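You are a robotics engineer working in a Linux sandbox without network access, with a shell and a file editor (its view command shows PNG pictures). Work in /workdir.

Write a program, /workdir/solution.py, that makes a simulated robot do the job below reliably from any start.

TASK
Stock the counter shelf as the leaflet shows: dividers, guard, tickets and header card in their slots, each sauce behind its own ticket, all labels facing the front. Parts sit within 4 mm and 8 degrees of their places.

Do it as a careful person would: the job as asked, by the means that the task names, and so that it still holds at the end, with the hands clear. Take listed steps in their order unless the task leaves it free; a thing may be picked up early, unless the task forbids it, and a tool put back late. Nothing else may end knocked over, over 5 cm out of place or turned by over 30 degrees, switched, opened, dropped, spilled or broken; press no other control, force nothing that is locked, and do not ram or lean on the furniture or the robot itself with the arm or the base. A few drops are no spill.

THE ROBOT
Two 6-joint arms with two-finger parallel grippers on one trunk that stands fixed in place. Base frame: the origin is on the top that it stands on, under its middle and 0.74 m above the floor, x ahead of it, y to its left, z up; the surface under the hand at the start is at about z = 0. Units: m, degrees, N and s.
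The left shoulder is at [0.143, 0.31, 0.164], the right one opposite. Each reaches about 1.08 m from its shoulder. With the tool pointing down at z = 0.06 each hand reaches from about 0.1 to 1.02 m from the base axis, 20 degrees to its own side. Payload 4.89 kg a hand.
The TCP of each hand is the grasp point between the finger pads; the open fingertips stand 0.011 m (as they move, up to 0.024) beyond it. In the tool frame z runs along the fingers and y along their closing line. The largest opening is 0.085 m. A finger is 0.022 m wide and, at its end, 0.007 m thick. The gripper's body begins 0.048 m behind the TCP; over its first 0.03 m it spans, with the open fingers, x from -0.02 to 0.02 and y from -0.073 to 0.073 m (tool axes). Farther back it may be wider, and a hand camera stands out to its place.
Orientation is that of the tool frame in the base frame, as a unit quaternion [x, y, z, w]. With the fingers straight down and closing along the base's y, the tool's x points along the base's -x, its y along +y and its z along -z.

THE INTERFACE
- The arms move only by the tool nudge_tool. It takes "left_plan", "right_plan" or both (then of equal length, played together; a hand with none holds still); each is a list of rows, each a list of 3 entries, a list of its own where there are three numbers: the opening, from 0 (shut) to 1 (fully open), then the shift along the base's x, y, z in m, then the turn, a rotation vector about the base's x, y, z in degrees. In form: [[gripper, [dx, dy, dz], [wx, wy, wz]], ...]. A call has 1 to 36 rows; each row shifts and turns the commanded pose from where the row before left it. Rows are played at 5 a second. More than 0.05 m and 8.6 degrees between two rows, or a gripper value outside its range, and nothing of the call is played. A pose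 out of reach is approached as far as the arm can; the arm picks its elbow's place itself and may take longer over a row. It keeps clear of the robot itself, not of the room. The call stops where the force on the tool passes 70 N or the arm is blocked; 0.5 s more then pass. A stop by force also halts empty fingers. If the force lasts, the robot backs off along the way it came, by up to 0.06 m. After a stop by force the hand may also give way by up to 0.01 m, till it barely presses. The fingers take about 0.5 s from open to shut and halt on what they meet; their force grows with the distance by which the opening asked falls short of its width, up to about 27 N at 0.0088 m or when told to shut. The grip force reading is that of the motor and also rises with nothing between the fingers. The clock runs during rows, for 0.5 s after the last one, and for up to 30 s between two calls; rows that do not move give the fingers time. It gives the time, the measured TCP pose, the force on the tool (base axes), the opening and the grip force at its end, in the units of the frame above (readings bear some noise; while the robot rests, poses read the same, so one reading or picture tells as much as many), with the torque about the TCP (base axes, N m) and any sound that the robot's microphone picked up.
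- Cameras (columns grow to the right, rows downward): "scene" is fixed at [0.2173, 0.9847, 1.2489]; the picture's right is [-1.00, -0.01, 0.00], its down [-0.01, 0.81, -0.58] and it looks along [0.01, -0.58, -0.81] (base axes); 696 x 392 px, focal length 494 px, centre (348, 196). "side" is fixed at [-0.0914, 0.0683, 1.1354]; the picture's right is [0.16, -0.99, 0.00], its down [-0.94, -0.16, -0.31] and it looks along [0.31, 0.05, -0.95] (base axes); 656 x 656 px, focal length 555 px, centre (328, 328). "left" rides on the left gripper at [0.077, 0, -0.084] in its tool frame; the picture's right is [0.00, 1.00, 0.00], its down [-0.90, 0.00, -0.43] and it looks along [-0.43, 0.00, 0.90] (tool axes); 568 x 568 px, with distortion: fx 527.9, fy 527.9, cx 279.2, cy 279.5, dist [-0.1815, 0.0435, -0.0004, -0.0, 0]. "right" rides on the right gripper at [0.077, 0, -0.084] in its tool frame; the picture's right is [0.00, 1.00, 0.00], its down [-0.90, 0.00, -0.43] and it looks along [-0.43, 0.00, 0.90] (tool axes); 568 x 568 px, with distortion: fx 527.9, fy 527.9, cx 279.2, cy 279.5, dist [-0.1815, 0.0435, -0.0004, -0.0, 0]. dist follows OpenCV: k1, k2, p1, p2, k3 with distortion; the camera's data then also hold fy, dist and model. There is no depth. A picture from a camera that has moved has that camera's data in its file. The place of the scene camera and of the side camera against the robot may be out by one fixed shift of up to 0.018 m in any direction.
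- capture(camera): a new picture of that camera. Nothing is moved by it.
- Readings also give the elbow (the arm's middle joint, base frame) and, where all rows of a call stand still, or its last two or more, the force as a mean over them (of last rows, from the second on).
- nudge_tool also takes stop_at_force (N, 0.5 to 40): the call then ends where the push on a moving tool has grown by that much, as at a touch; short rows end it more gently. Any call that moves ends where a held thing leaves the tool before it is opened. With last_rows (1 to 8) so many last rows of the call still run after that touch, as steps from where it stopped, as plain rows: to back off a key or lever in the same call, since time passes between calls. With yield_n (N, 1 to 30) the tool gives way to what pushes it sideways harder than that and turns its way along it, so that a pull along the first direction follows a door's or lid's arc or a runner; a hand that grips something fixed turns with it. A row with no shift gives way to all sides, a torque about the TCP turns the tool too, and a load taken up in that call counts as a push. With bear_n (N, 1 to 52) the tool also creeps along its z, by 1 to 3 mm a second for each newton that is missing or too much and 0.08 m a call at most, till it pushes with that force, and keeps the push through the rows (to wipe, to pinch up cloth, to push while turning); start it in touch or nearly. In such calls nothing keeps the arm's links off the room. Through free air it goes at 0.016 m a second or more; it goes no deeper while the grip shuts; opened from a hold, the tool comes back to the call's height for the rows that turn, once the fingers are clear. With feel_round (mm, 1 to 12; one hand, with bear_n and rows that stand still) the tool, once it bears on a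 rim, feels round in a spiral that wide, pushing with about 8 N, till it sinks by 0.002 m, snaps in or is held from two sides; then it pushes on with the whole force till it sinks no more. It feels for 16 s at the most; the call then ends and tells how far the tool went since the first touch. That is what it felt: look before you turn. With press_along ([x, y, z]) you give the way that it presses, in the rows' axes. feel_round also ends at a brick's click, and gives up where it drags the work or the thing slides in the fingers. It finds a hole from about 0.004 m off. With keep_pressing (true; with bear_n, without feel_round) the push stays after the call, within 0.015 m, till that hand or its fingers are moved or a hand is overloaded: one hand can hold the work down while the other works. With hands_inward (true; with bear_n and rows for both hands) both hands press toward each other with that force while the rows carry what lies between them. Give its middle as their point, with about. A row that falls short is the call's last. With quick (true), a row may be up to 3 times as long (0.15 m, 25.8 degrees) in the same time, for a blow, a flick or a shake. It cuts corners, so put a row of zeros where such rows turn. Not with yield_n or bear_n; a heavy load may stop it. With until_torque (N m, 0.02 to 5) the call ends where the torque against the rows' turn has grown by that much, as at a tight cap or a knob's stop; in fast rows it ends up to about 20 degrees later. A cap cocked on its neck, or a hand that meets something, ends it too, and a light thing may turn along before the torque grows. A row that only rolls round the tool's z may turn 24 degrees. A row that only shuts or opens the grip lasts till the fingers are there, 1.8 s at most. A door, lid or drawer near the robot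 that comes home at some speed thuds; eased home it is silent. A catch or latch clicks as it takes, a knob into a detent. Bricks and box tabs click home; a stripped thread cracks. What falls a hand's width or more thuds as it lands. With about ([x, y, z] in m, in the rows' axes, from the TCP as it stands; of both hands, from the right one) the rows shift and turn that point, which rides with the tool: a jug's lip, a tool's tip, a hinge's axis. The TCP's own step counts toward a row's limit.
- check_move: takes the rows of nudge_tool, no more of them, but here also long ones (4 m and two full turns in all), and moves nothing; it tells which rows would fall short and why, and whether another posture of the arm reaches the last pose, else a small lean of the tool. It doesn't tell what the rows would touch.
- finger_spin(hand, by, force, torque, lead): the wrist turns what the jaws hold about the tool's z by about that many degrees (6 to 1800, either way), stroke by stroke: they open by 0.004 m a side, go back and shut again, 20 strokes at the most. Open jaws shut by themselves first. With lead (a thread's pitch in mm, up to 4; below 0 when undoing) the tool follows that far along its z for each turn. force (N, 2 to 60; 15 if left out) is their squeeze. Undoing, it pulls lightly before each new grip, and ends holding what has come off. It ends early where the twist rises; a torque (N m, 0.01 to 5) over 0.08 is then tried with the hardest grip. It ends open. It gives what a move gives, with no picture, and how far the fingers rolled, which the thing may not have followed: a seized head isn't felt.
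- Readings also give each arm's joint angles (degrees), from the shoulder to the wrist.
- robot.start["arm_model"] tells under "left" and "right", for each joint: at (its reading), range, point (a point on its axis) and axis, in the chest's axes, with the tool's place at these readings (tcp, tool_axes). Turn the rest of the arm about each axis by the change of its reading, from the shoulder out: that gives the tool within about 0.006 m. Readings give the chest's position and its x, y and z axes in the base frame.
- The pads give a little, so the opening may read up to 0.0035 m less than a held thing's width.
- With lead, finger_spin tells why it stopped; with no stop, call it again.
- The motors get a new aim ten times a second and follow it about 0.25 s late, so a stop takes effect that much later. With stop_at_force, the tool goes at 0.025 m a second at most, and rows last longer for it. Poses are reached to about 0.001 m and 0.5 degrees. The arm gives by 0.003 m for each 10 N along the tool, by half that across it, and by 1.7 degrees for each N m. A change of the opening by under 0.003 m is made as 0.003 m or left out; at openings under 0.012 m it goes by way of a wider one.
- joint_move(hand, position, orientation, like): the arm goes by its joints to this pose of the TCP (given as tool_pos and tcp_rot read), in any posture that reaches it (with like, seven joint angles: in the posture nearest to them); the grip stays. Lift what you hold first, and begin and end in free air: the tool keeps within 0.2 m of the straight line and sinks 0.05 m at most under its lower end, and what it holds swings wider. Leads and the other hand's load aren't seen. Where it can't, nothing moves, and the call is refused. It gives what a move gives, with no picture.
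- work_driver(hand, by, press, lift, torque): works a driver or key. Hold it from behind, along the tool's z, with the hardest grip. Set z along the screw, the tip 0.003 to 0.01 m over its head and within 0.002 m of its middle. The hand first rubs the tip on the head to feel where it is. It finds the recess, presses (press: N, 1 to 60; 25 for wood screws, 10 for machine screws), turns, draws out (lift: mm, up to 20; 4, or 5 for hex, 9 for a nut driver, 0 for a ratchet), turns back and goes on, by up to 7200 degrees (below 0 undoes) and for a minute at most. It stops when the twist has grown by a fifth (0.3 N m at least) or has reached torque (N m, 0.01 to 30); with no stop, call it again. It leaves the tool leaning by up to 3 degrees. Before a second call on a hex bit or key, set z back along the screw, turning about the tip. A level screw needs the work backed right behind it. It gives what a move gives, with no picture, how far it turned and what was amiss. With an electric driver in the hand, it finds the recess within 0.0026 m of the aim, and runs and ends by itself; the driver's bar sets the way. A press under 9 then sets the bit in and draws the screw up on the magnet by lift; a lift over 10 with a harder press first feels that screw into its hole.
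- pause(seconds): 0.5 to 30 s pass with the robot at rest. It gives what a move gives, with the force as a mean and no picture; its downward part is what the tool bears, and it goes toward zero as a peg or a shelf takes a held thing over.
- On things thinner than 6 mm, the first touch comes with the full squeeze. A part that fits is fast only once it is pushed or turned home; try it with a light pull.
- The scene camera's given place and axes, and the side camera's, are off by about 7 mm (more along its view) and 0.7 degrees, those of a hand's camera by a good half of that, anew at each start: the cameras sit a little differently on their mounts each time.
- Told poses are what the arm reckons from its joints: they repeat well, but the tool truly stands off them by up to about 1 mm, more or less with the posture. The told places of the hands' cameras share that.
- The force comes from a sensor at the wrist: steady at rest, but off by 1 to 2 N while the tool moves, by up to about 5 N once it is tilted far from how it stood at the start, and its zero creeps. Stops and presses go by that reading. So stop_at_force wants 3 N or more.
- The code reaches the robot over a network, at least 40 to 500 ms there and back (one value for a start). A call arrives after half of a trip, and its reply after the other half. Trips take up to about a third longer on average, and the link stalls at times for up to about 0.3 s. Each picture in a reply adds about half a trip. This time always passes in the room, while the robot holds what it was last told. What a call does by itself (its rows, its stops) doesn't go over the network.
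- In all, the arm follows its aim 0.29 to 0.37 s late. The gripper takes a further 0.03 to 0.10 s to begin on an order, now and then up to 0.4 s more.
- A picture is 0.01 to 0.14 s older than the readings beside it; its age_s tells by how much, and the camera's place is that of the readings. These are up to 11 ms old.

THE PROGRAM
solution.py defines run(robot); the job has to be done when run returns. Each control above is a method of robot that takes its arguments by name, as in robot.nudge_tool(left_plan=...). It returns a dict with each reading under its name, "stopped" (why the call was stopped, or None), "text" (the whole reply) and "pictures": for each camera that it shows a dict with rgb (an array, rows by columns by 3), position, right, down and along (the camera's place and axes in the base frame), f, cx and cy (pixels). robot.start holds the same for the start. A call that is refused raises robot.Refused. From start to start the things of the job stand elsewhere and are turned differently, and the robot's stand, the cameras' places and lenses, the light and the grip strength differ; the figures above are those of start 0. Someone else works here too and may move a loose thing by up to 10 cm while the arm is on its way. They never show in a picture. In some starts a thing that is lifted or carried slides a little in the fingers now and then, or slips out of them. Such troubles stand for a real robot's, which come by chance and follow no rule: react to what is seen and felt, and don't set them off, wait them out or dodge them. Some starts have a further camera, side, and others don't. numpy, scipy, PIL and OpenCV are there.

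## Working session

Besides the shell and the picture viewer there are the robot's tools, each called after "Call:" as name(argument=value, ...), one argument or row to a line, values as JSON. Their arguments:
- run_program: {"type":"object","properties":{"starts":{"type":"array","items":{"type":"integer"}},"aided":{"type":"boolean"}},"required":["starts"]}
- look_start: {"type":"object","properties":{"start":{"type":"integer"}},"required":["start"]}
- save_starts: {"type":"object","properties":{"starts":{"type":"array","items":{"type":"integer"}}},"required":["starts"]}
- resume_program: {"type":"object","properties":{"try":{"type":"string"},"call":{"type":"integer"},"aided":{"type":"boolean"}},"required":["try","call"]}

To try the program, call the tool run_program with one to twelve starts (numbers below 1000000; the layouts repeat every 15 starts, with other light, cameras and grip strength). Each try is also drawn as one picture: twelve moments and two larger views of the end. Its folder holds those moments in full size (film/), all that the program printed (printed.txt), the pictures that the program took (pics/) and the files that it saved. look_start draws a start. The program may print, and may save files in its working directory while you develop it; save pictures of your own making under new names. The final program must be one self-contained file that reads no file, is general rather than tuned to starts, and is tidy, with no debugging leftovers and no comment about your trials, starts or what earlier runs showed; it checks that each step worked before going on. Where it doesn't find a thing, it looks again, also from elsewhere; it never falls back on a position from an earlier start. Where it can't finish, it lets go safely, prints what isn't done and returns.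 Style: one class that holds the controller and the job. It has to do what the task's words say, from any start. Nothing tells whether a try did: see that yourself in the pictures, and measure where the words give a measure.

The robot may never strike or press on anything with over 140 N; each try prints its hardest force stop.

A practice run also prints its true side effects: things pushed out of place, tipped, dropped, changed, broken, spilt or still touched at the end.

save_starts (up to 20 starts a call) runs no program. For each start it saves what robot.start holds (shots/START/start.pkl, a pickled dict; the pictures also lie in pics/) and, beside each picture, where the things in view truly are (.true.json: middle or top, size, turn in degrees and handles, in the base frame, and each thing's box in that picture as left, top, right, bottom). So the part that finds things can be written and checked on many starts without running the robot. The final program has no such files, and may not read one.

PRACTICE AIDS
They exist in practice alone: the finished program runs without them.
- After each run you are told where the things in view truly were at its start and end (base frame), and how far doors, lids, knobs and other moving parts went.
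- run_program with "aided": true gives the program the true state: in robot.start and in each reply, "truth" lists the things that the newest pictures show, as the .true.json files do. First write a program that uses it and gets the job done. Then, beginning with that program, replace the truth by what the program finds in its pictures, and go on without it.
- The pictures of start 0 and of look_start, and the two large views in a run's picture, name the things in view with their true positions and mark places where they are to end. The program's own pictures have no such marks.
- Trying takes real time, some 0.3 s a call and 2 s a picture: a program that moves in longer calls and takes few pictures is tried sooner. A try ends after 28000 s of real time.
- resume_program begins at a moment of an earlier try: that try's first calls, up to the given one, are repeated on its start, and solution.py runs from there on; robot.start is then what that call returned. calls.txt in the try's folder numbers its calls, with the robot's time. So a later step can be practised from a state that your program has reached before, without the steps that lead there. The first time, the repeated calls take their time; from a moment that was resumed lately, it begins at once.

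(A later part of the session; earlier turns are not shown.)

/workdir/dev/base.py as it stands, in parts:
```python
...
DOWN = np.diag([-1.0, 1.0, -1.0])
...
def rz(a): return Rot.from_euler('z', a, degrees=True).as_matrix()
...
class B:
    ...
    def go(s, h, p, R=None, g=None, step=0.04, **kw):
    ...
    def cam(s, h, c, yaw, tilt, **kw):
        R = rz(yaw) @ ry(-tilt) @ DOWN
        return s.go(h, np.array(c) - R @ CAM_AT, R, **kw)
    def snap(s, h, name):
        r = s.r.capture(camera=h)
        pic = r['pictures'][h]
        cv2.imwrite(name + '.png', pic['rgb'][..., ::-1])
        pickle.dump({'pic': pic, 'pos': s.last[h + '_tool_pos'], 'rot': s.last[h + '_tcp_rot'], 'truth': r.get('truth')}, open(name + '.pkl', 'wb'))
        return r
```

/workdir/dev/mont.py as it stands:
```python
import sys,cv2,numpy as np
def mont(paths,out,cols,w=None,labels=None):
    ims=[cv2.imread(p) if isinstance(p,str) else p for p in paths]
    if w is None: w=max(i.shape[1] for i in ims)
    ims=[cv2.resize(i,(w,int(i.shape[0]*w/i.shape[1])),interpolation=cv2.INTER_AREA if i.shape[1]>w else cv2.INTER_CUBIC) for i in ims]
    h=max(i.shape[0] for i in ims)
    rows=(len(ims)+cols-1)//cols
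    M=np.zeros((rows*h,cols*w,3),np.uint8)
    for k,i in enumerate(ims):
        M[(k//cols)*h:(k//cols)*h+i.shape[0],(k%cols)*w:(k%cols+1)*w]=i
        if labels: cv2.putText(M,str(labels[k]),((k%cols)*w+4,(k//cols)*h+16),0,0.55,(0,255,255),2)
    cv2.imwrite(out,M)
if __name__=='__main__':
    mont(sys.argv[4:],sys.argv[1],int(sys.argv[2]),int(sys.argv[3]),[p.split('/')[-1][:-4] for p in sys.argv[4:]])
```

View /workdir/dev/m1.png

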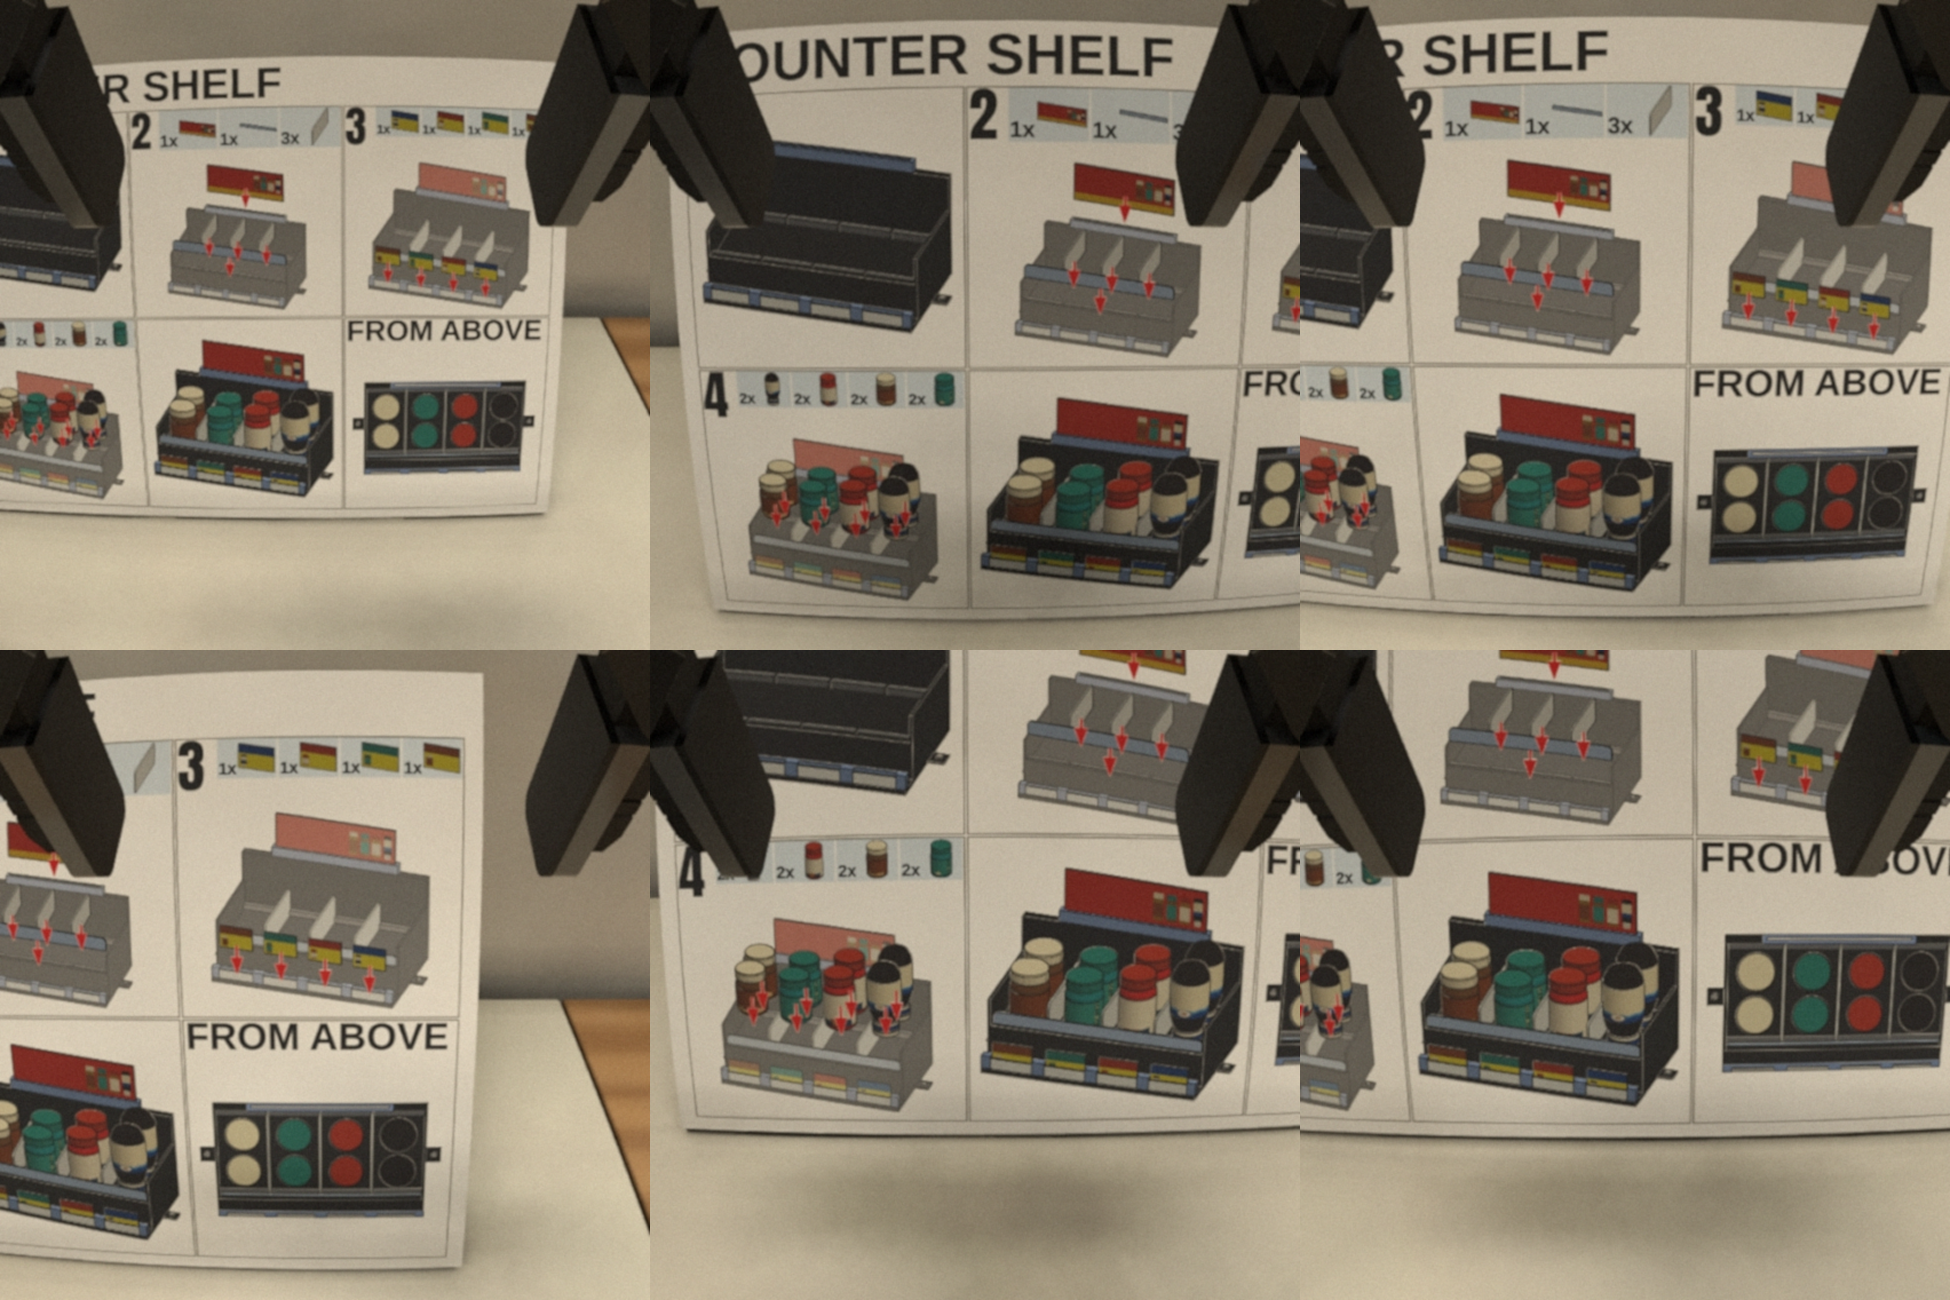

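View /workdir/dev/m2.png

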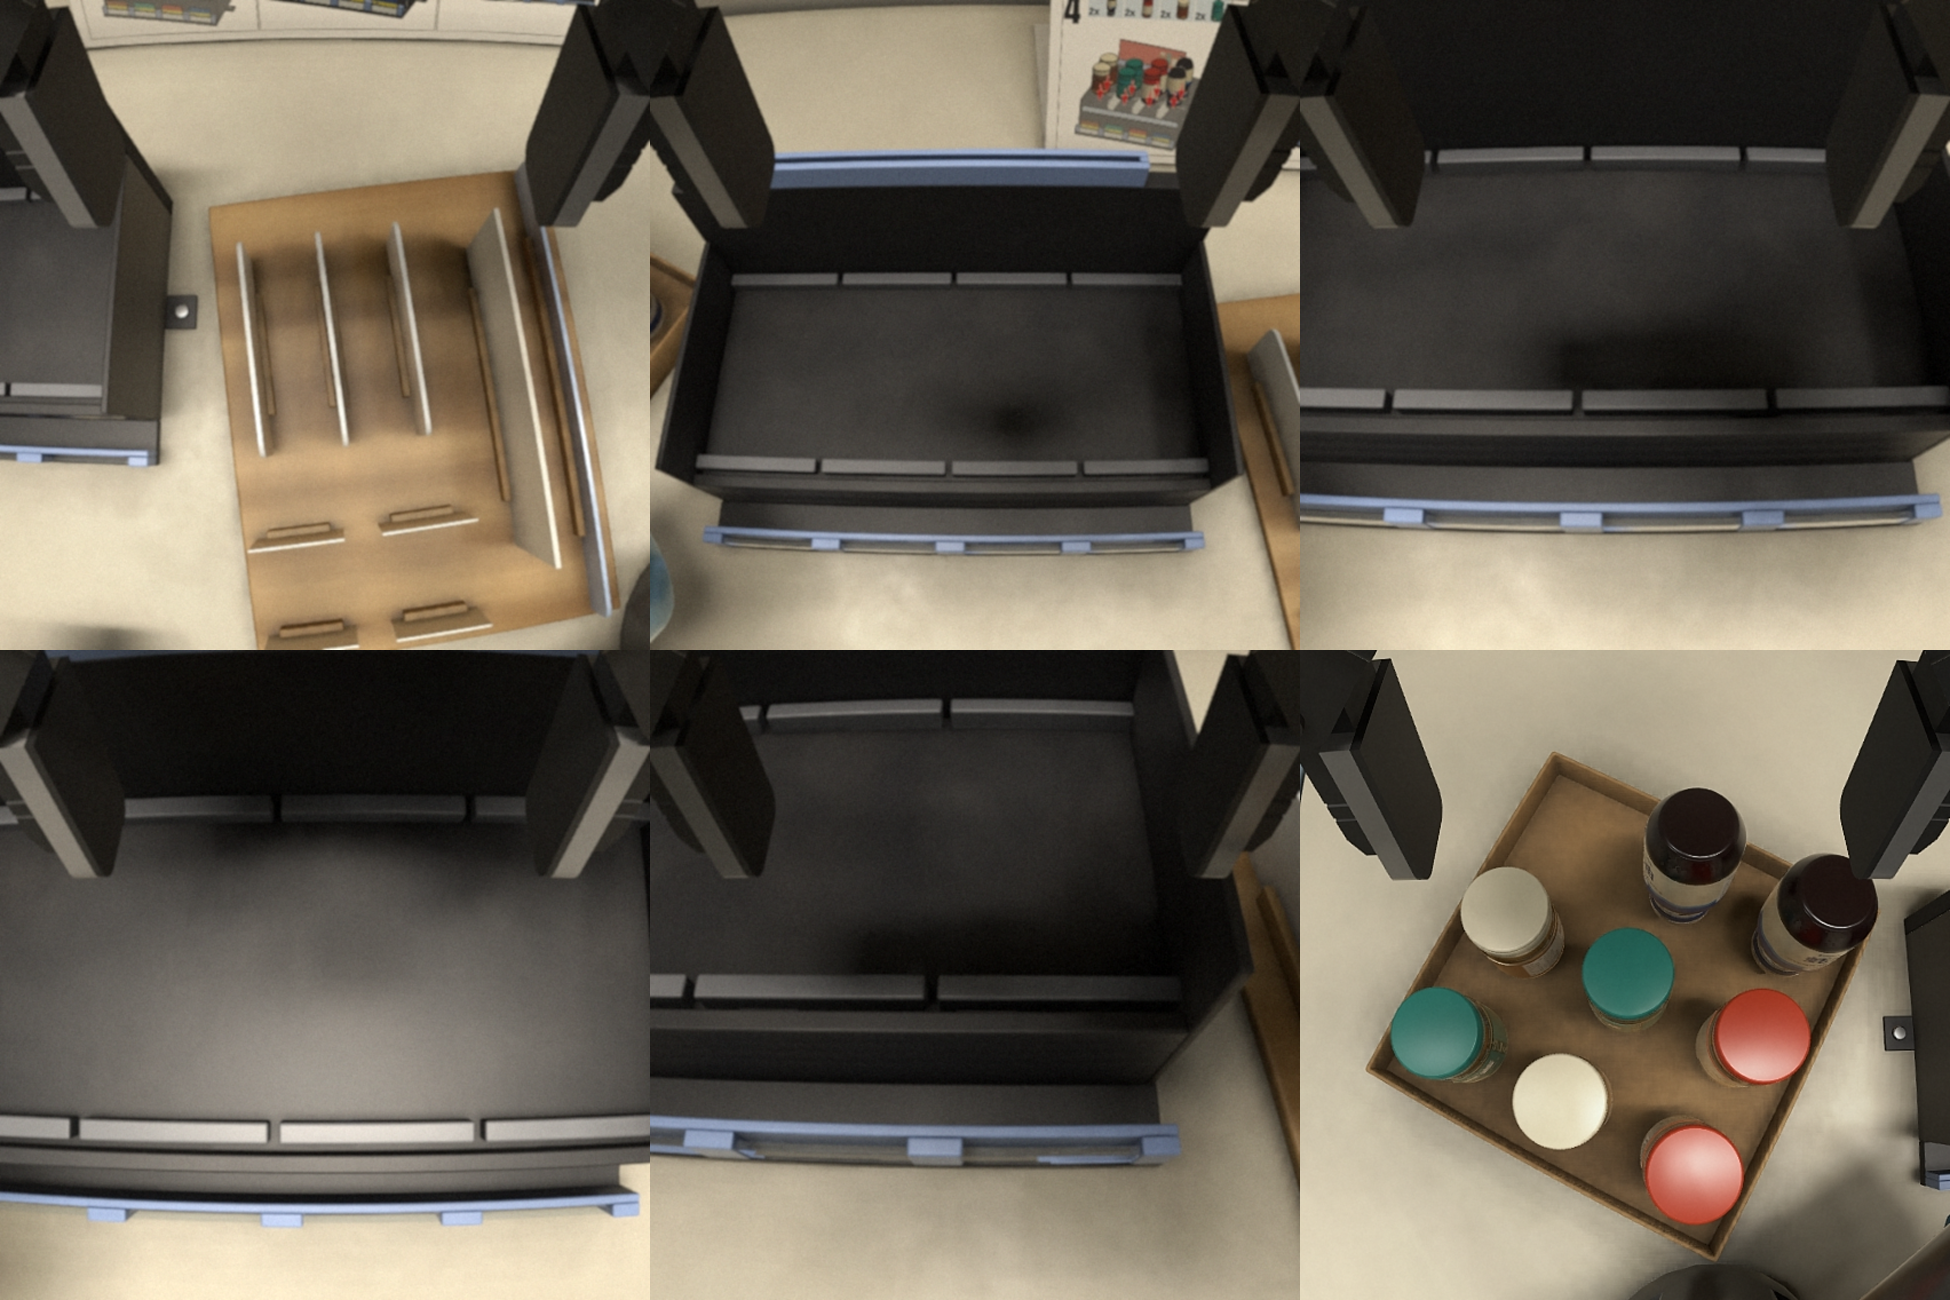

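View /workdir/runs/003_start0/film.png

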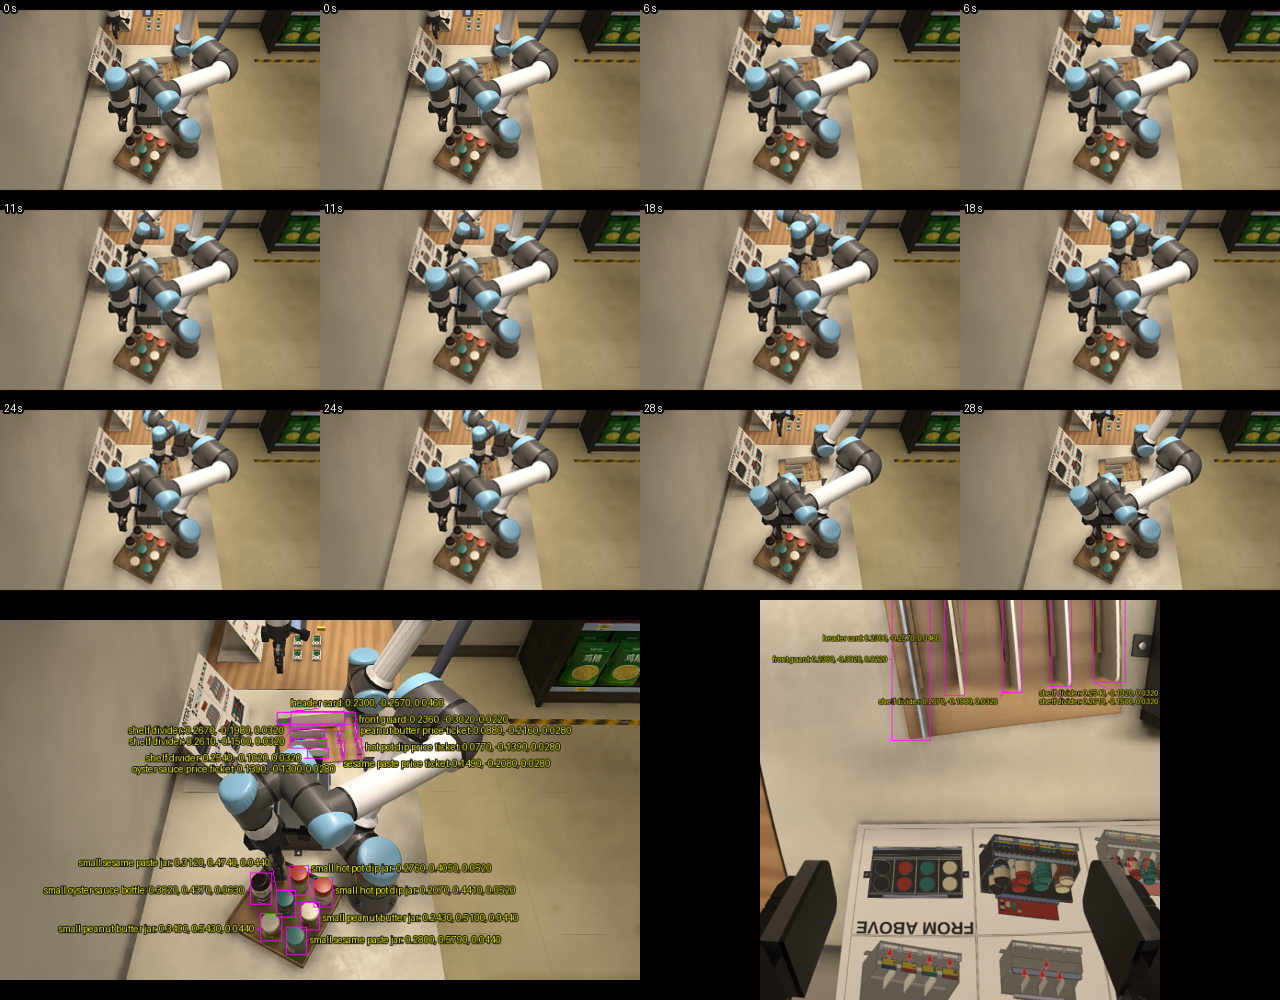

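```bash
cd /workdir; python3 - <<'E'
import pickle,glob,numpy as np
from scipy.spatial.transform import Rotation as Rot
np.set_printoptions(precision=4,suppress=True)
for i in range(14):
    d=pickle.load(open(f'runs/003_start0/a{i}.pkl','rb'))
    p=d['pic'];R=Rot.from_quat(d['rot']).as_matrix()
    print(i,R.T@(p['position']-d['pos']),R.T@p['right'],R.T@p['along'],len(d['truth']) if d['truth'] else None)
d=pickle.load(open(f'runs/003_start0/a13.pkl','rb'))
print(d['truth'])
d=pickle.load(open(f'runs/003_start0/a9.pkl','rb'))
print([t['name'] for t in d['truth']])
for i in range(20):
    d=pickle.load(open(f'shots/{i}/start.pkl','rb'))
    for h in ['left','right']:
        p=d['pictures'][h];R=Rot.from_quat(d[h+'_tcp_rot']).as_matrix()
        print(i,h,R.T@(p['position']-d[h+'_tool_pos']),R.T@p['right'],R.T@p['along'],p['f'],p['cx'],p['cy'],p['dist'])
E
```

```text
0 [ 0.077   0.0008 -0.0855] [-0.001   1.     -0.0006] [-0.4275  0.0002  0.904 ] 16
1 [ 0.0774  0.0013 -0.0852] [-0.0008  1.      0.0018] [-0.4306 -0.0019  0.9026] 16
2 [ 0.077   0.0011 -0.0855] [0.0002 1.     0.0012] [-0.4294 -0.0009  0.9031] 16
3 [ 0.0771  0.0013 -0.0856] [-0.0008  1.      0.0015] [-0.4288 -0.0017  0.9034] 16
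4 [ 0.0768  0.0011 -0.0854] [-0.0011  1.      0.0018] [-0.4305 -0.002   0.9026] 16
5 [ 0.0772  0.0008 -0.085 ] [0.     1.     0.0004] [-0.4303 -0.0003  0.9027] 16
6 [ 0.0771  0.0013 -0.0852] [-0.0012  1.      0.0008] [-0.4289 -0.0014  0.9034] 16
7 [ 0.077   0.0015 -0.0851] [-0.001   1.      0.0006] [-0.4281 -0.001   0.9037] 16
8 [ 0.0772  0.0013 -0.0856] [-0.0009  1.     -0.0006] [-0.4293  0.0002  0.9031] 16
9 [ 0.0773  0.0011 -0.0851] [-0.0019  1.      0.001 ] [-0.4295 -0.0018  0.9031] 16
10 [ 0.0774  0.0013 -0.0851] [-0.0005  1.      0.0003] [-0.4305 -0.0004  0.9026] 16
11 [ 0.0773  0.0011 -0.085 ] [-0.0011  1.      0.001 ] [-0.4307 -0.0014  0.9026] 16
12 [ 0.0773  0.001  -0.0855] [-0.0014  1.     -0.0005] [-0.4286 -0.0001  0.9036] 16
13 [ 0.0762 -0.001  -0.0851] [-0.0011  1.     -0.0019] [-0.4297  0.0013  0.9029] 16
[{'name': 'shelf divider', 'centre': [0.254, -0.102, 0.032], 'size': [0.131, 0.003, 0.048], 'yaw': 8.0, 'tilt': 0, 'foot_top_z': [0.008, 0.056]}, {'name': 'shelf divider', 'centre': [0.261, -0.15, 0.032], 'size': [0.131, 0.003, 0.048], 'yaw': 8.0, 'tilt': 0, 'foot_top_z': [0.008, 0.056]}, {'name': 'shelf divider', 'centre': [0.267, -0.198, 0.032], 'size': [0.131, 0.003, 0.048], 'yaw': 8.0, 'tilt': 0, 'foot_top_z': [0.008, 0.056]}, {'name': 'front guard', 'centre': [0.236, -0.302, 0.022], 'size': [0.302, 0.003, 0.027], 'yaw': 8.0, 'tilt': 0, 'foot_top_z': [0.008, 0.035]}, {'name': 'header card', 'centre': [0.23, -0.257, 0.046], 'size': [0.2, 0.003, 0.075], 'yaw': 8.0, 'tilt': 0, 'foot_top_z': [0.008, 0.083]}, {'name': 'peanut butter price ticket', 'centre': [0.088, -0.216, 0.028], 'size': [0.056, 0.002, 0.04], 'yaw': -82.0, 'tilt': 0, 'foot_top_z': [0.008, 0.048]}, {'name': 'sesame paste price ticket', 'centre': [0.149, -0.208, 0.028], 'size': [0.056, 0.002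, 0.04], 'yaw': -82.0, 'tilt': 0, 'foot_top_z': [0.008, 0.048]}, {'name': 'hot pot dip price ticket', 'centre': [0.077, -0.139, 0.028], 'size': [0.056, 0.002, 0.04], 'yaw': -82.0, 'tilt': 0, 'foot_top_z': [0.008, 0.048]}, {'name': 'oyster sauce price ticket', 'centre': [0.139, -0.13, 0.028], 'size': [0.056, 0.002, 0.04], 'yaw': -82.0, 'tilt': 0, 'foot_top_z': [0.008, 0.048]}, {'name': 'small sesame paste jar', 'centre': [0.28, 0.579, 0.044], 'size': [0.052, 0.052, 0.08], 'yaw': -68.0, 'tilt': 0, 'foot_top_z': [0.004, 0.084]}, {'name': 'small peanut butter jar', 'centre': [0.243, 0.51, 0.044], 'size': [0.052, 0.052, 0.08], 'yaw': -153.0, 'tilt': 0, 'foot_top_z': [0.004, 0.084]}, {'name': 'small hot pot dip jar', 'centre': [0.207, 0.441, 0.052], 'size': [0.051, 0.051, 0.096], 'yaw': -43.0, 'tilt': 0, 'foot_top_z': [0.004, 0.1]}, {'name': 'small peanut butter jar', 'centre': [0.349, 0.543, 0.044], 'size': [0.052, 0.052, 0.08], 'yaw': 162.0, 'tilt': 0, 'foot_top_z': [0.004, 0.084]}, {'name': 'small sesame paste jar', 'centre': [0.312, 0.474, 0.044], 'size': [0.052, 0.052, 0.08], 'yaw': -138.0, 'tilt': 0, 'foot_top_z': [0.004, 0.084]}, {'name': 'small hot pot dip jar', 'centre': [0.276, 0.405, 0.052], 'size': [0.051, 0.051, 0.096], 'yaw': -103.0, 'tilt': 0, 'foot_top_z': [0.004, 0.1]}, {'name': 'small oyster sauce bottle', 'centre': [0.382, 0.437, 0.063], 'size': [0.054, 0.054, 0.118], 'yaw': -173.0, 'tilt': 0, 'foot_top_z': [0.004, 0.122]}]
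['shelf divider', 'shelf divider', 'shelf divider', 'front guard', 'header card', 'peanut butter price ticket', 'sesame paste price ticket', 'hot pot dip price ticket', 'oyster sauce price ticket', 'small sesame paste jar', 'small peanut butter jar', 'small hot pot dip jar', 'small peanut butter jar', 'small sesame paste jar', 'small hot pot dip jar', 'small oyster sauce bottle']
0 left [ 0.0765 -0.0002 -0.0847] [-0.0017  1.      0.0003] [-0.4303 -0.001   0.9027] 527.9 279.2 279.5 [-0.1815  0.0435 -0.0004 -0.      0.    ]
0 right [ 0.0776  0.0009 -0.0852] [-0.0009  1.      0.0006] [-0.4305 -0.0008  0.9026] 527.9 279.2 279.5 [-0.1815  0.0435 -0.0004 -0.      0.    ]
1 left [ 0.0776  0.0007 -0.0847] [ 0.0004  1.     -0.0001] [-0.4316  0.0002  0.9021] 527.9 279.2 279.5 [-0.1815  0.0435 -0.0004 -0.      0.    ]
1 right [ 0.076  -0.0013 -0.0854] [0.0013 1.     0.0004] [-0.4319  0.0002  0.9019] 527.9 279.2 279.5 [-0.1815  0.0435 -0.0004 -0.      0.    ]
2 left [ 0.077  -0.0008 -0.0848] [-0.0006  1.      0.0002] [-0.4303 -0.0004  0.9027] 527.9 279.2 279.5 [-0.1815  0.0435 -0.0004 -0.      0.    ]
2 right [ 0.0758  0.001  -0.0856] [-0.0002  1.      0.0002] [-0.4304 -0.0003  0.9026] 527.9 279.2 279.5 [-0.1815  0.0435 -0.0004 -0.      0.    ]
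3 left [ 0.0776  0.0007 -0.0848] [ 0.0012  1.     -0.0007] [-0.4307  0.0011  0.9025] 527.9 279.2 279.5 [-0.1815  0.0435 -0.0004 -0.      0.    ]
3 right [ 0.0758 -0.0016 -0.0856] [ 0.003   1.     -0.0013] [-0.43    0.0025  0.9029] 527.9 279.2 279.5 [-0.1815  0.0435 -0.0004 -0.      0.    ]
4 left [ 0.0772  0.0008 -0.0846] [ 0.0001  1.     -0.0036] [-0.4296  0.0034  0.903 ] 527.9 279.2 279.5 [-0.1815  0.0435 -0.0004 -0.      0.    ]
4 right [ 0.077  -0.0014 -0.0853] [ 0.0001  1.     -0.0039] [-0.429   0.0036  0.9034] 527.9 279.2 279.5 [-0.1815  0.0435 -0.0004 -0.      0.    ]
5 left [ 0.0782 -0.0004 -0.0845] [ 0.0014  1.     -0.0004] [-0.43    0.001   0.9029] 527.9 279.2 279.5 [-0.1815  0.0435 -0.0004 -0.      0.    ]
5 right [ 0.0756  0.0001 -0.0854] [0.0015 1.     0.0003] [-0.4294  0.0004  0.9031] 527.9 279.2 279.5 [-0.1815  0.0435 -0.0004 -0.      0.    ]
6 left [ 0.0763  0.0006 -0.0851] [0.0001 1.     0.0001] [-0.4294 -0.0001  0.9031] 527.9 279.2 279.5 [-0.1815  0.0435 -0.0004 -0.      0.    ]
6 right [ 0.0783 -0.0004 -0.0856] [0.0008 1.     0.0001] [-0.4288  0.0003  0.9034] 527.9 279.2 279.5 [-0.1815  0.0435 -0.0004 -0.      0.    ]
7 left [ 0.0777  0.001  -0.0848] [-0.0004  1.      0.0011] [-0.4305 -0.0011  0.9025] 527.9 279.2 279.5 [-0.1815  0.0435 -0.0004 -0.      0.    ]
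7 right [ 0.0758 -0.0017 -0.0854] [ 0.0007  1.     -0.0004] [-0.4296  0.0007  0.9029] 527.9 279.2 279.5 [-0.1815  0.0435 -0.0004 -0.      0.    ]
8 left [ 0.0764  0.0002 -0.0849] [ 0.0007  1.     -0.0007] [-0.4296  0.0009  0.903 ] 527.9 279.2 279.5 [-0.1815  0.0435 -0.0004 -0.      0.    ]
8 right [ 0.0771 -0.0009 -0.0841] [ 0.0003  1.     -0.0004] [-0.4294  0.0006  0.9032] 527.9 279.2 279.5 [-0.1815  0.0435 -0.0004 -0.      0.    ]
9 left [ 0.0776  0.     -0.0847] [-0.0004  1.     -0.0004] [-0.429   0.0002  0.9033] 527.9 279.2 279.5 [-0.1815  0.0435 -0.0004 -0.      0.    ]
9 right [ 0.0754 -0.0006 -0.0854] [-0.0008  1.     -0.0004] [-0.4299  0.      0.9029] 527.9 279.2 279.5 [-0.1815  0.0435 -0.0004 -0.      0.    ]
10 left [ 0.0764 -0.0013 -0.085 ] [-0.001  1.     0.   ] [-0.4301 -0.0005  0.9028] 527.9 279.2 279.5 [-0.1815  0.0435 -0.0004 -0.      0.    ]
10 right [ 0.0764  0.0016 -0.0855] [-0.0021  1.     -0.0001] [-0.4307 -0.0008  0.9025] 527.9 279.2 279.5 [-0.1815  0.0435 -0.0004 -0.      0.    ]
11 left [ 0.0768 -0.0006 -0.0848] [0.0001 1.     0.0014] [-0.4308 -0.0012  0.9024] 527.9 279.2 279.5 [-0.1815  0.0435 -0.0004 -0.      0.    ]
11 right [ 0.0767  0.0013 -0.0854] [-0.0002  1.      0.0005] [-0.4303 -0.0006  0.9027] 527.9 279.2 279.5 [-0.1815  0.0435 -0.0004 -0.      0.    ]
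12 left [ 0.0762  0.0005 -0.0848] [0.0002 1.     0.001 ] [-0.4324 -0.0008  0.9017] 527.9 279.2 279.5 [-0.1815  0.0435 -0.0004 -0.      0.    ]
12 right [ 0.0784 -0.0002 -0.0856] [0.0003 1.     0.0008] [-0.4322 -0.0006  0.9018] 527.9 279.2 279.5 [-0.1815  0.0435 -0.0004 -0.      0.    ]
13 left [ 0.0761 -0.0004 -0.0846] [-0.0016  1.      0.0024] [-0.431  -0.0029  0.9024] 527.9 279.2 279.5 [-0.1815  0.0435 -0.0004 -0.      0.    ]
13 right [ 0.0779  0.0012 -0.0855] [-0.0006  1.      0.0028] [-0.4306 -0.0028  0.9025] 527.9 279.2 279.5 [-0.1815  0.0435 -0.0004 -0.      0.    ]
14 left [ 0.0761  0.0006 -0.0849] [0.001 1.    0.001] [-0.4317 -0.0005  0.902 ] 527.9 279.2 279.5 [-0.1815  0.0435 -0.0004 -0.      0.    ]
14 right [ 0.0784 -0.0003 -0.0853] [-0.0002  1.     -0.0001] [-0.432  -0.      0.9018] 527.9 279.2 279.5 [-0.1815  0.0435 -0.0004 -0.      0.    ]
15 left [ 0.0779  0.0002 -0.0847] [-0.0004  1.     -0.0001] [-0.4309 -0.0001  0.9024] 527.9 279.2 279.5 [-0.1815  0.0435 -0.0004 -0.      0.    ]
15 right [ 0.0755 -0.001  -0.0854] [-0.0006  1.     -0.0005] [-0.4306  0.0002  0.9026] 527.9 279.2 279.5 [-0.1815  0.0435 -0.0004 -0.      0.    ]
16 left [ 0.0756 -0.001  -0.0822] [0.0001 1.     0.0008] [-0.4278 -0.0006  0.9038] 527.9 279.2 279.5 [-0.1815  0.0435 -0.0004 -0.      0.    ]
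16 right [ 0.0757  0.0013 -0.0856] [-0.0005  1.      0.0007] [-0.4289 -0.0007  0.9034] 527.9 279.2 279.5 [-0.1815  0.0435 -0.0004 -0.      0.    ]
17 left [ 0.0771 -0.0006 -0.0849] [-0.0009  1.      0.0003] [-0.4294 -0.0006  0.9031] 527.9 279.2 279.5 [-0.1815  0.0435 -0.0004 -0.      0.    ]
17 right [ 0.0764  0.001  -0.085 ] [-0.0012  1.      0.0004] [-0.4298 -0.0008  0.903 ] 527.9 279.2 279.5 [-0.1815  0.0435 -0.0004 -0.      0.    ]
18 left [ 0.0769  0.0006 -0.0845] [ 0.0023  1.     -0.0018] [-0.4302  0.0026  0.9027] 527.9 279.2 279.5 [-0.1815  0.0435 -0.0004 -0.      0.    ]
18 right [ 0.0768 -0.0015 -0.0853] [ 0.002   1.     -0.0016] [-0.4299  0.0023  0.9028] 527.9 279.2 279.5 [-0.1815  0.0435 -0.0004 -0.      0.    ]
19 left [ 0.0759 -0.0003 -0.0852] [ 0.0019  1.     -0.0009] [-0.4295  0.0018  0.9031] 527.9 279.2 279.5 [-0.1815  0.0435 -0.0004 -0.      0.    ]
19 right [ 0.0778  0.0008 -0.0855] [ 0.0007  1.     -0.0006] [-0.4294  0.0007  0.9032] 527.9 279.2 279.5 [-0.1815  0.0435 -0.0004 -0.      0.    ]
```

```bash
cd /workdir; cat dev/base.py > solution.py; cat >> solution.py <<'E'
def run(robot):
    b = B(robot); k=[0]
    def look(h, target, dist, yaw, pitch):
        # pitch: angle of the optical axis from straight down
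        d = rz(yaw) @ np.array([np.sin(np.radians(pitch)), 0, -np.cos(np.radians(pitch))])
        b.cam(h, np.array(target) - dist * d, yaw, pitch - 25.4); b.snap(h, 'b%d' % k[0]); k[0] += 1
    L = 'left'
    b.go('right', [0.35, -0.45, 0.35], DOWN)
    look(L, [0.28, 0.11, 0.05], 0.40, 0, 10)
    look(L, [0.28, 0.11, 0.05], 0.40, -90, 10)
    look(L, [0.28, 0.11, 0.05], 0.40, -179, 10)
    look(L, [0.28, 0.11, 0.05], 0.40, -120, 30)
    look(L, [0.28, 0.11, 0.05], 0.40, -60, 30)
    look(L, [0.28, 0.11, 0.05], 0.40, 0, 35)
    look(L, [0.28, 0.11, 0.05], 0.40, 60, 30)
    look(L, [0.22, 0.20, 0.05], 0.20, 0, 0)
    look(L, [0.22, 0.11, 0.05], 0.20, 0, 0)
    look(L, [0.22, 0.02, 0.05], 0.20, 0, 0)
    look(L, [0.18, 0.05, 0.03], 0.17, 0, 0)
    look(L, [0.20, 0.05, 0.03], 0.18, 0, 45)
    look(L, [0.20, 0.16, 0.03], 0.18, 0, 45)
    look(L, [0.20, 0.11, 0.03], 0.20, 0, 65)
    look(L, [0.21, 0.11, 0.05], 0.25, 0, 20)
    look(L, [0.20, 0.02, 0.04], 0.20, -90, 30)
    look(L, [0.20, 0.02, 0.04], 0.20, -135, 35)
    look(L, [0.21, 0.11, 0.04], 0.24, -179, 30)
    look(L, [0.35, 0.11, 0.13], 0.2, -179, 0)
    look(L, [0.35, 0.03, 0.13], 0.17, -90, 10)
    look(L, [0.35, 0.21, 0.13], 0.19, -90, 50)
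    look(L, [0.35, 0.16, 0.13], 0.17, 0, 0)
    look(L, [0.35, 0.06, 0.13], 0.17, 0, 30)
    look(L, [0.33, 0.11, 0.08], 0.24, 0, 45)
    b.go(L, [0.45, 0.25, 0.25], DOWN); b.snap(L, 'f0')
    for i,g in enumerate([0.75, 0.5, 0.25, 0.1, 0.0]):
        r = b.go(L, [0.45, 0.25, 0.25], DOWN, g=g); r=b.last=robot.pause(seconds=0.6); print(r['left_opening'], r['left_grip_force']); b.snap(L, 'f%d' % (i+1))
    b.go(L, [0.35, 0.4, 0.3], DOWN, g=1)
    look(L, [0.30, 0.48, 0.05], 0.25, 0, 50)
    look(L, [0.30, 0.48, 0.05], 0.25, 60, 50)
    look(L, [0.30, 0.48, 0.05], 0.25, -60, 50)
    look(L, [0.30, 0.48, 0.05], 0.25, -120, 50)
    look(L, [0.30, 0.48, 0.05], 0.25, -175, 50)
    R='right'
    look(R, [0.11, -0.17, 0.03], 0.25, 8, 45)
    look(R, [0.11, -0.17, 0.03], 0.25, 8, 0)
    look(R, [0.22, -0.28, 0.03], 0.28, 98, 40)
    look(R, [0.22, -0.2, 0.03], 0.3, 150, 40)
E
```

```text
(no output)
```

Call:
run_program(
  starts=[0],
)

```text
start 0: the program ran to its end; ended at 87 s after 85 calls; force stops 0; side effects: none; picture: runs/004_start0/film.png
truly, at the start (base frame, m): shelf divider middle [0.254, -0.102, 0.032], turned 8.0 degrees; shelf divider middle [0.261, -0.15, 0.032], turned 8.0 degrees; shelf divider middle [0.267, -0.198, 0.032], turned 8.0 degrees; front guard middle [0.236, -0.302, 0.022], turned 8.0 degrees; header card middle [0.23, -0.257, 0.046], turned 8.0 degrees; peanut butter price ticket middle [0.088, -0.216, 0.028], turned -82.0 degrees; sesame paste price ticket middle [0.149, -0.208, 0.028], turned -82.0 degrees; hot pot dip price ticket middle [0.077, -0.139, 0.028], turned -82.0 degrees; oyster sauce price ticket middle [0.139, -0.13, 0.028], turned -82.0 degrees; small sesame paste jar middle [0.28, 0.579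, 0.044], turned -68.0 degrees; small peanut butter jar middle [0.243, 0.51, 0.044], turned -153.0 degrees; small hot pot dip jar middle [0.207, 0.441, 0.052], turned -43.0 degrees; small peanut butter jar middle [0.349, 0.543, 0.044], turned 162.0 degrees; small sesame paste jar middle [0.312, 0.474, 0.044], turned -138.0 degrees; small hot pot dip jar middle [0.276, 0.405, 0.052], turned -103.0 degrees; small oyster sauce bottle middle [0.382, 0.437, 0.063], turned -173.0 degrees
truly, at the end (base frame, m): shelf divider middle [0.254, -0.102, 0.032], turned 8.0 degrees; shelf divider middle [0.261, -0.15, 0.032], turned 8.0 degrees; shelf divider middle [0.267, -0.198, 0.032], turned 8.0 degrees; front guard middle [0.236, -0.302, 0.022], turned 8.0 degrees; header card middle [0.23, -0.257, 0.046], turned 8.0 degrees; peanut butter price ticket middle [0.088, -0.216, 0.028], turned -82.0 degrees; sesame paste price ticket middle [0.149, -0.208, 0.028], turned -82.0 degrees; hot pot dip price ticket middle [0.077, -0.139, 0.028], turned -82.0 degrees; oyster sauce price ticket middle [0.139, -0.13, 0.028], turned -82.0 degrees; small sesame paste jar middle [0.28, 0.579, 0.044], turned -68.0 degrees; small peanut butter jar middle [0.243, 0.51, 0.044], turned -153.0 degrees; small hot pot dip jar middle [0.207, 0.441, 0.052], turned -43.0 degrees; small peanut butter jar middle [0.349, 0.543, 0.044], turned 162.0 degrees; small sesame paste jar middle [0.312, 0.474, 0.044], turned -138.0 degrees; small hot pot dip jar middle [0.276, 0.405, 0.052], turned -103.0 degrees; small oyster sauce bottle middle [0.382, 0.437, 0.063], turned -173.0 degrees
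 0.   0.23] F [0.1, -0.2, 0.4] q [5.3, -10.5, 0.0, 113.8, 103.3, 90.3, 5.5] t 56.4 []
left go [0.45 0.25 0.25] err [ 0.4 -0.5 -0.2] [0.23 0.   0.23] F [-0.2, -0.3, 0.4] q [5.4, -10.4, 0.0, 113.7, 103.3, 90.2, 5.5] t 57.3 []
0.0644 0.1
left go [0.45 0.25 0.25] err [-0.7 -0.3  0. ] [-0.34  0.   -0.23] F [0.5, -0.1, 0.2] q [5.1, -10.7, 0.0, 113.9, 103.3, 89.7, 4.7] t 59.5 []
0.0424 0.0
left go [0.45 0.25 0.25] err [ 0.6 -0.7 -0.3] [0.23 0.   0.23] F [0.0, -0.5, 0.4] q [5.4, -10.4, 0.0, 113.7, 103.3, 90.2, 5.6] t 62.2 []
0.0212 0.2
left go [0.45 0.25 0.25] err [-0.4  0.5 -0.8] [-0.23  0.   -0.34] F [-0.2, -0.2, 0.5] q [5.0, -10.7, 0.0, 114.0, 103.3, 89.8, 4.7] t 64.9 []
0.0088 0.0
left go [0.45 0.25 0.25] err [-0.5  0.3  0.4] [0.23 0.   0.23] F [0.0, -0.1, -0.6] q [5.3, -10.6, 0.0, 113.8, 103.2, 90.2, 5.4] t 67.6 []
0.0 21.6
left go [0.35 0.4  0.3 ] err [-0.4  0.3 -0.1] [-0.34  0.11  0.11] F [0.2, -0.1, 0.0] q [-23.8, -33.3, 0.0, 119.9, 86.4, 89.8, -23.7] t 70.5 []
left go [0.2135 0.48   0.1664] err [ 87.7 -50.3  85.8] [ 0.19 15.77 -0.31] F [0.4, -0.2, 0.9] q [-43.5, -51.7, 0.0, 134.0, 88.8, 84.0, -43.6] t 71.8 []
left go [0.2567 0.4051 0.1664] err [44.9 24.6 84.8] [ -8.07  14.4  -59.45] F [-0.1, 0.1, 0.7] q [-43.3, -51.6, 0.0, 134.1, 89.1, 84.1, -42.9] t 72.7 []
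left go [0.2567 0.5549 0.1664] err [  44.9 -125.2   84.8] [ 8.44 14.19 59.77] F [0.1, 0.0, 0.8] q [-43.3, -51.6, 0.0, 134.1, 89.1, 84.1, -42.9] t 73.7 []
left go [0.3433 0.5549 0.1664] err [-0.8 -0.7  0.2] [-0.16  0.01  0.23] F [0.1, -1.6, 1.4] q [-53.3, -10.0, 0.0, 123.2, 88.5, 87.1, -173.8] t 77.7 []
left go [0.3862 0.4875 0.1664] err [-38.6  59.9   0.4] [ 0.18  0.2  50.7 ] F [1.3, -1.0, 1.0] q [-50.7, -9.4, 0.0, 122.7, 88.7, 88.1, -175.4] t 78.6 []
right go [ 0.0347 -0.1806  0.1535] err [ 140.8 -120.6   87.8] [-0.67  8.66 -3.57] F [-0.3, 0.3, 0.4] q [-32.7, -80.5, 0.0, 134.6, 62.7, 83.2, -36.6] t 80.8 []
STOPPED stopped in row 1 (right hand): the arm was blocked (arm near the robot's body); the commanded pose is now the measured one
right go [ 0.1432 -0.1653  0.1711] err [  32.6 -135.9   70.6] [  4.31 -35.96  -3.48] F [-0.3, 0.0, 0.6] q [-32.7, -80.3, 0.0, 134.5, 62.7, 83.2, -36.6] t 81.6 []
right go [ 0.2317 -0.3635  0.1826] err [-55.8  62.3  59.1] [ -3.18   3.02 -92.97] F [-0.2, -0.1, 0.5] q [-32.4, -80.1, 0.0, 134.6, 62.8, 83.2, -36.8] t 82.6 []
right go [ 0.3041 -0.2486  0.1979] err [ 0.2  0.8 -0.3] [-0.02  0.27  0.1 ] F [-0.7, 0.2, 0.2] q [1.5, -24.3, 0.0, 128.7, 91.5, 82.5, -149.5] t 87.2 []
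```

```bash
cd /workdir; cut -c1-200 runs/004_start0/printed.txt | head -32
cd runs/004_start0; python3 -c "
import sys,cv2,numpy as np;sys.path.insert(0,'/workdir/dev')
from mont import mont
g=lambda n:(255*(cv2.imread(n+'.png')[::-1,::-1]/255.)**0.65).astype(np.uint8)
for k in range(4):
    r=range(6*k,6*k+6)
    mont([g(f'b{i}') for i in r],f'/workdir/dev/m{k}.png',3,650,list(r))
"
```

```text
right go [ 0.35 -0.45  0.35] err [-0.4  0.7 -0.3] [ 0.23 -0.23  0.  ] F [0.6, 0.3, -0.2] q [-33.4, -32.5, 0.0, 112.3, 79.9, 89.7, -33.5] t 2.1 []
left go [0.2625 0.11   0.3425] err [-0.7 -0.4 -0.8] [ 0.36 -0.11  0.07] F [0.1, -0.1, -0.1] q [30.4, -13.9, 0.0, 100.7, 73.4, 82.6, 29.8] t 4.9 []
left go [0.28   0.1275 0.3425] err [0.3 0.3 0.7] [ 0.04  0.18 -0.14] F [0.3, -0.3, -0.3] q [39.6, -12.5, 0.0, 100.3, 77.6, 101.8, -49.5] t 8.1 []
left go [0.2975 0.1103 0.3425] err [-0.3 -0.8 -0.5] [ 0.36 -0.11 -0.26] F [0.5, 0.3, 0.0] q [39.1, -21.9, 0.0, 112.4, 102.2, 100.2, -141.1] t 11.2 []
left go [0.3383 0.2109 0.3189] err [-0.5  0.5  0.4] [-0.2  -0.07  0.48] F [-0.2, -0.2, -0.1] q [10.8, -24.2, 0.0, 112.6, 87.0, 85.5, -108.8] t 13.6 []
left go [0.2217 0.2109 0.3189] err [ 0.1 -0.4 -1. ] [-0.09  0.28 -0.23] F [0.5, -0.1, 0.3] q [18.4, -41.2, 0.0, 121.0, 83.1, 86.7, -41.7] t 16.0 []
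left go [0.1405 0.11   0.3077] err [-0.1 -1.   0.1] [ 0.35 -0.16 -0.09] F [-0.1, 0.1, 0.4] q [57.6, -29.1, 0.0, 118.8, 94.7, 98.4, 57.2] t 18.4 []
left go [0.2217 0.0091 0.3189] err [0.1 0.3 0.4] [-0.21  0.11  0.16] F [-0.4, 0.8, 0.4] q [53.1, -7.9, 0.0, 101.1, 91.4, 94.0, 113.4] t 20.7 []
left go [0.2535 0.2    0.1411] err [-0.2  0.2  0.2] [-0.47 -0.11 -0.01] F [0.7, -1.4, -0.2] q [14.9, -13.4, 0.0, 130.1, 92.3, 83.2, 13.4] t 23.3 []
left go [0.2535 0.11   0.1411] err [-0.   0.3 -0.8] [ 0.58 -0.22 -0.01] F [0.2, -0.2, -0.7] q [28.3, -3.5, 0.0, 122.6, 96.3, 78.8, 26.1] t 24.7 []
left go [0.2535 0.02   0.1411] err [-0.1 -0.3 -0.2] [-0.16  0.14 -0.2 ] F [0.5, -0.9, -0.7] q [37.7, 6.1, 0.0, 113.2, 98.6, 74.6, 34.8] t 26.0 []
left go [0.2135 0.05   0.0911] err [0.3 0.7 0.1] [-0.47  0.25 -0.01] F [-0.2, -1.1, -0.1] q [37.6, 3.8, 0.0, 124.5, 107.7, 74.4, 34.6] t 27.2 []
left go [0.1734 0.05   0.104 ] err [ 0.1 -0.2  0.3] [-0.23 -0.32  0.66] F [0.1, 0.1, 0.7] q [64.0, -4.8, 0.0, 138.5, 142.7, 107.8, 63.3] t 29.1 []
left go [0.1734 0.16   0.104 ] err [0.7 0.1 0.2] [ 0.06  0.15 -0.34] F [0.2, -0.1, 1.1] q [51.9, -26.0, 0.0, 152.9, 139.2, 105.2, 49.9] t 30.5 []
left go [0.1316 0.11   0.0989] err [-0.4 -0.4 -0.6] [ 0.14 -0.02  0.29] F [0.6, 0.5, 0.8] q [80.4, -5.2, 0.0, 148.8, 151.2, 129.0, 77.9] t 31.9 []
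left go [0.1932 0.11   0.194 ] err [-0.7  0.5  0.7] [-0.35  0.1  -0.21] F [-0.1, 0.0, -0.5] q [40.4, -21.4, 0.0, 128.8, 103.3, 86.2, 39.9] t 33.9 []
left go [0.2    0.0365 0.1357] err [-0.1 -0.8  0. ] [ 0.22 -0.32  0.09] F [-0.3, 0.4, 0.3] q [49.2, -8.3, 0.0, 131.3, 126.6, 87.4, -40.5] t 37.0 []
left go [0.2175 0.0375 0.1338] err [ 0.1 -0.5 -0.5] [-0.08  0.17 -0.16] F [-0.3, 0.1, 0.3] q [42.6, -7.0, 0.0, 129.9, 122.3, 80.2, -92.6] t 39.0 []
left go [0.2465 0.1106 0.1703] err [-0.3  0.7  1. ] [0.05 0.1  0.15] F [0.4, -0.3, 0.1] q [35.1, -15.7, 0.0, 128.8, 109.4, 87.2, -144.0] t 41.0 []
left go [0.3165 0.1094 0.2211] err [ 0.3 -0.3 -0.3] [-0.12  0.33  0.03] F [0.1, 0.3, 0.3] q [41.1, -17.8, 0.0, 132.1, 133.5, 106.5, -140.6] t 42.5 []
left go [0.35   0.0076 0.196 ] err [ 0.2  0.  -0.3] [ 0.37 -0.01  0.08] F [-0.3, 0.9, 0.0] q [44.9, 10.3, 0.0, 99.6, 98.8, 101.1, -44.0] t 45.7 []
left go [0.35   0.2506 0.2078] err [ 0.6 -0.8 -0.5] [-0.31 -0.29 -0.19] F [0.5, -0.5, 0.8] q [-13.5, -30.3, 0.0, 134.1, 97.9, 65.8, -105.1] t 47.9 []
left go [0.3835 0.16   0.1911] err [-0.5  0.3  0.3] [-0.04  0.25  0.36] F [0.7, -0.5, -0.4] q [15.6, 3.2, 0.0, 107.2, 85.6, 83.2, 14.4] t 51.2 []
left go [0.3485 0.06   0.1997] err [-0.4 -0.2  1. ] [ 0.35 -0.1  -0.22] F [-0.1, 0.2, 0.7] q [36.1, -4.2, 0.0, 117.1, 116.5, 92.9, 35.8] t 52.8 []
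left go [0.261  0.11   0.1964] err [ 0.2  0.2 -0.2] [-0.53 -0.1  -0.32] F [-0.1, 0.5, 0.7] q [44.8, -21.0, 0.0, 135.4, 129.1, 103.4, 42.9] t 54.2 []
left go [0.45 0.25 0.25] err [ 0.4  0.5 -0.3] [0.34 0.   0.23] F [0.1, -0.2, 0.4] q [5.3, -10.5, 0.0, 113.8, 103.3, 90.3, 5.5] t 56.4 []
left go [0.45 0.25 0.25] err [ 0.4 -0.5 -0.2] [0.23 0.   0.23] F [-0.2, -0.3, 0.4] q [5.4, -10.4, 0.0, 113.7, 103.3, 90.2, 5.5] t 57.3 []
0.0644 0.1
left go [0.45 0.25 0.25] err [-0.7 -0.3  0. ] [-0.34  0.   -0.23] F [0.5, -0.1, 0.2] q [5.1, -10.7, 0.0, 113.9, 103.3, 89.7, 4.7] t 59.5 []
0.0424 0.0
left go [0.45 0.25 0.25] err [ 0.6 -0.7 -0.3] [0.23 0.   0.23] F [0.0, -0.5, 0.4] q [5.4, -10.4, 0.0, 113.7, 103.3, 90.2, 5.6] t 62.2 []
0.0212 0.2
```

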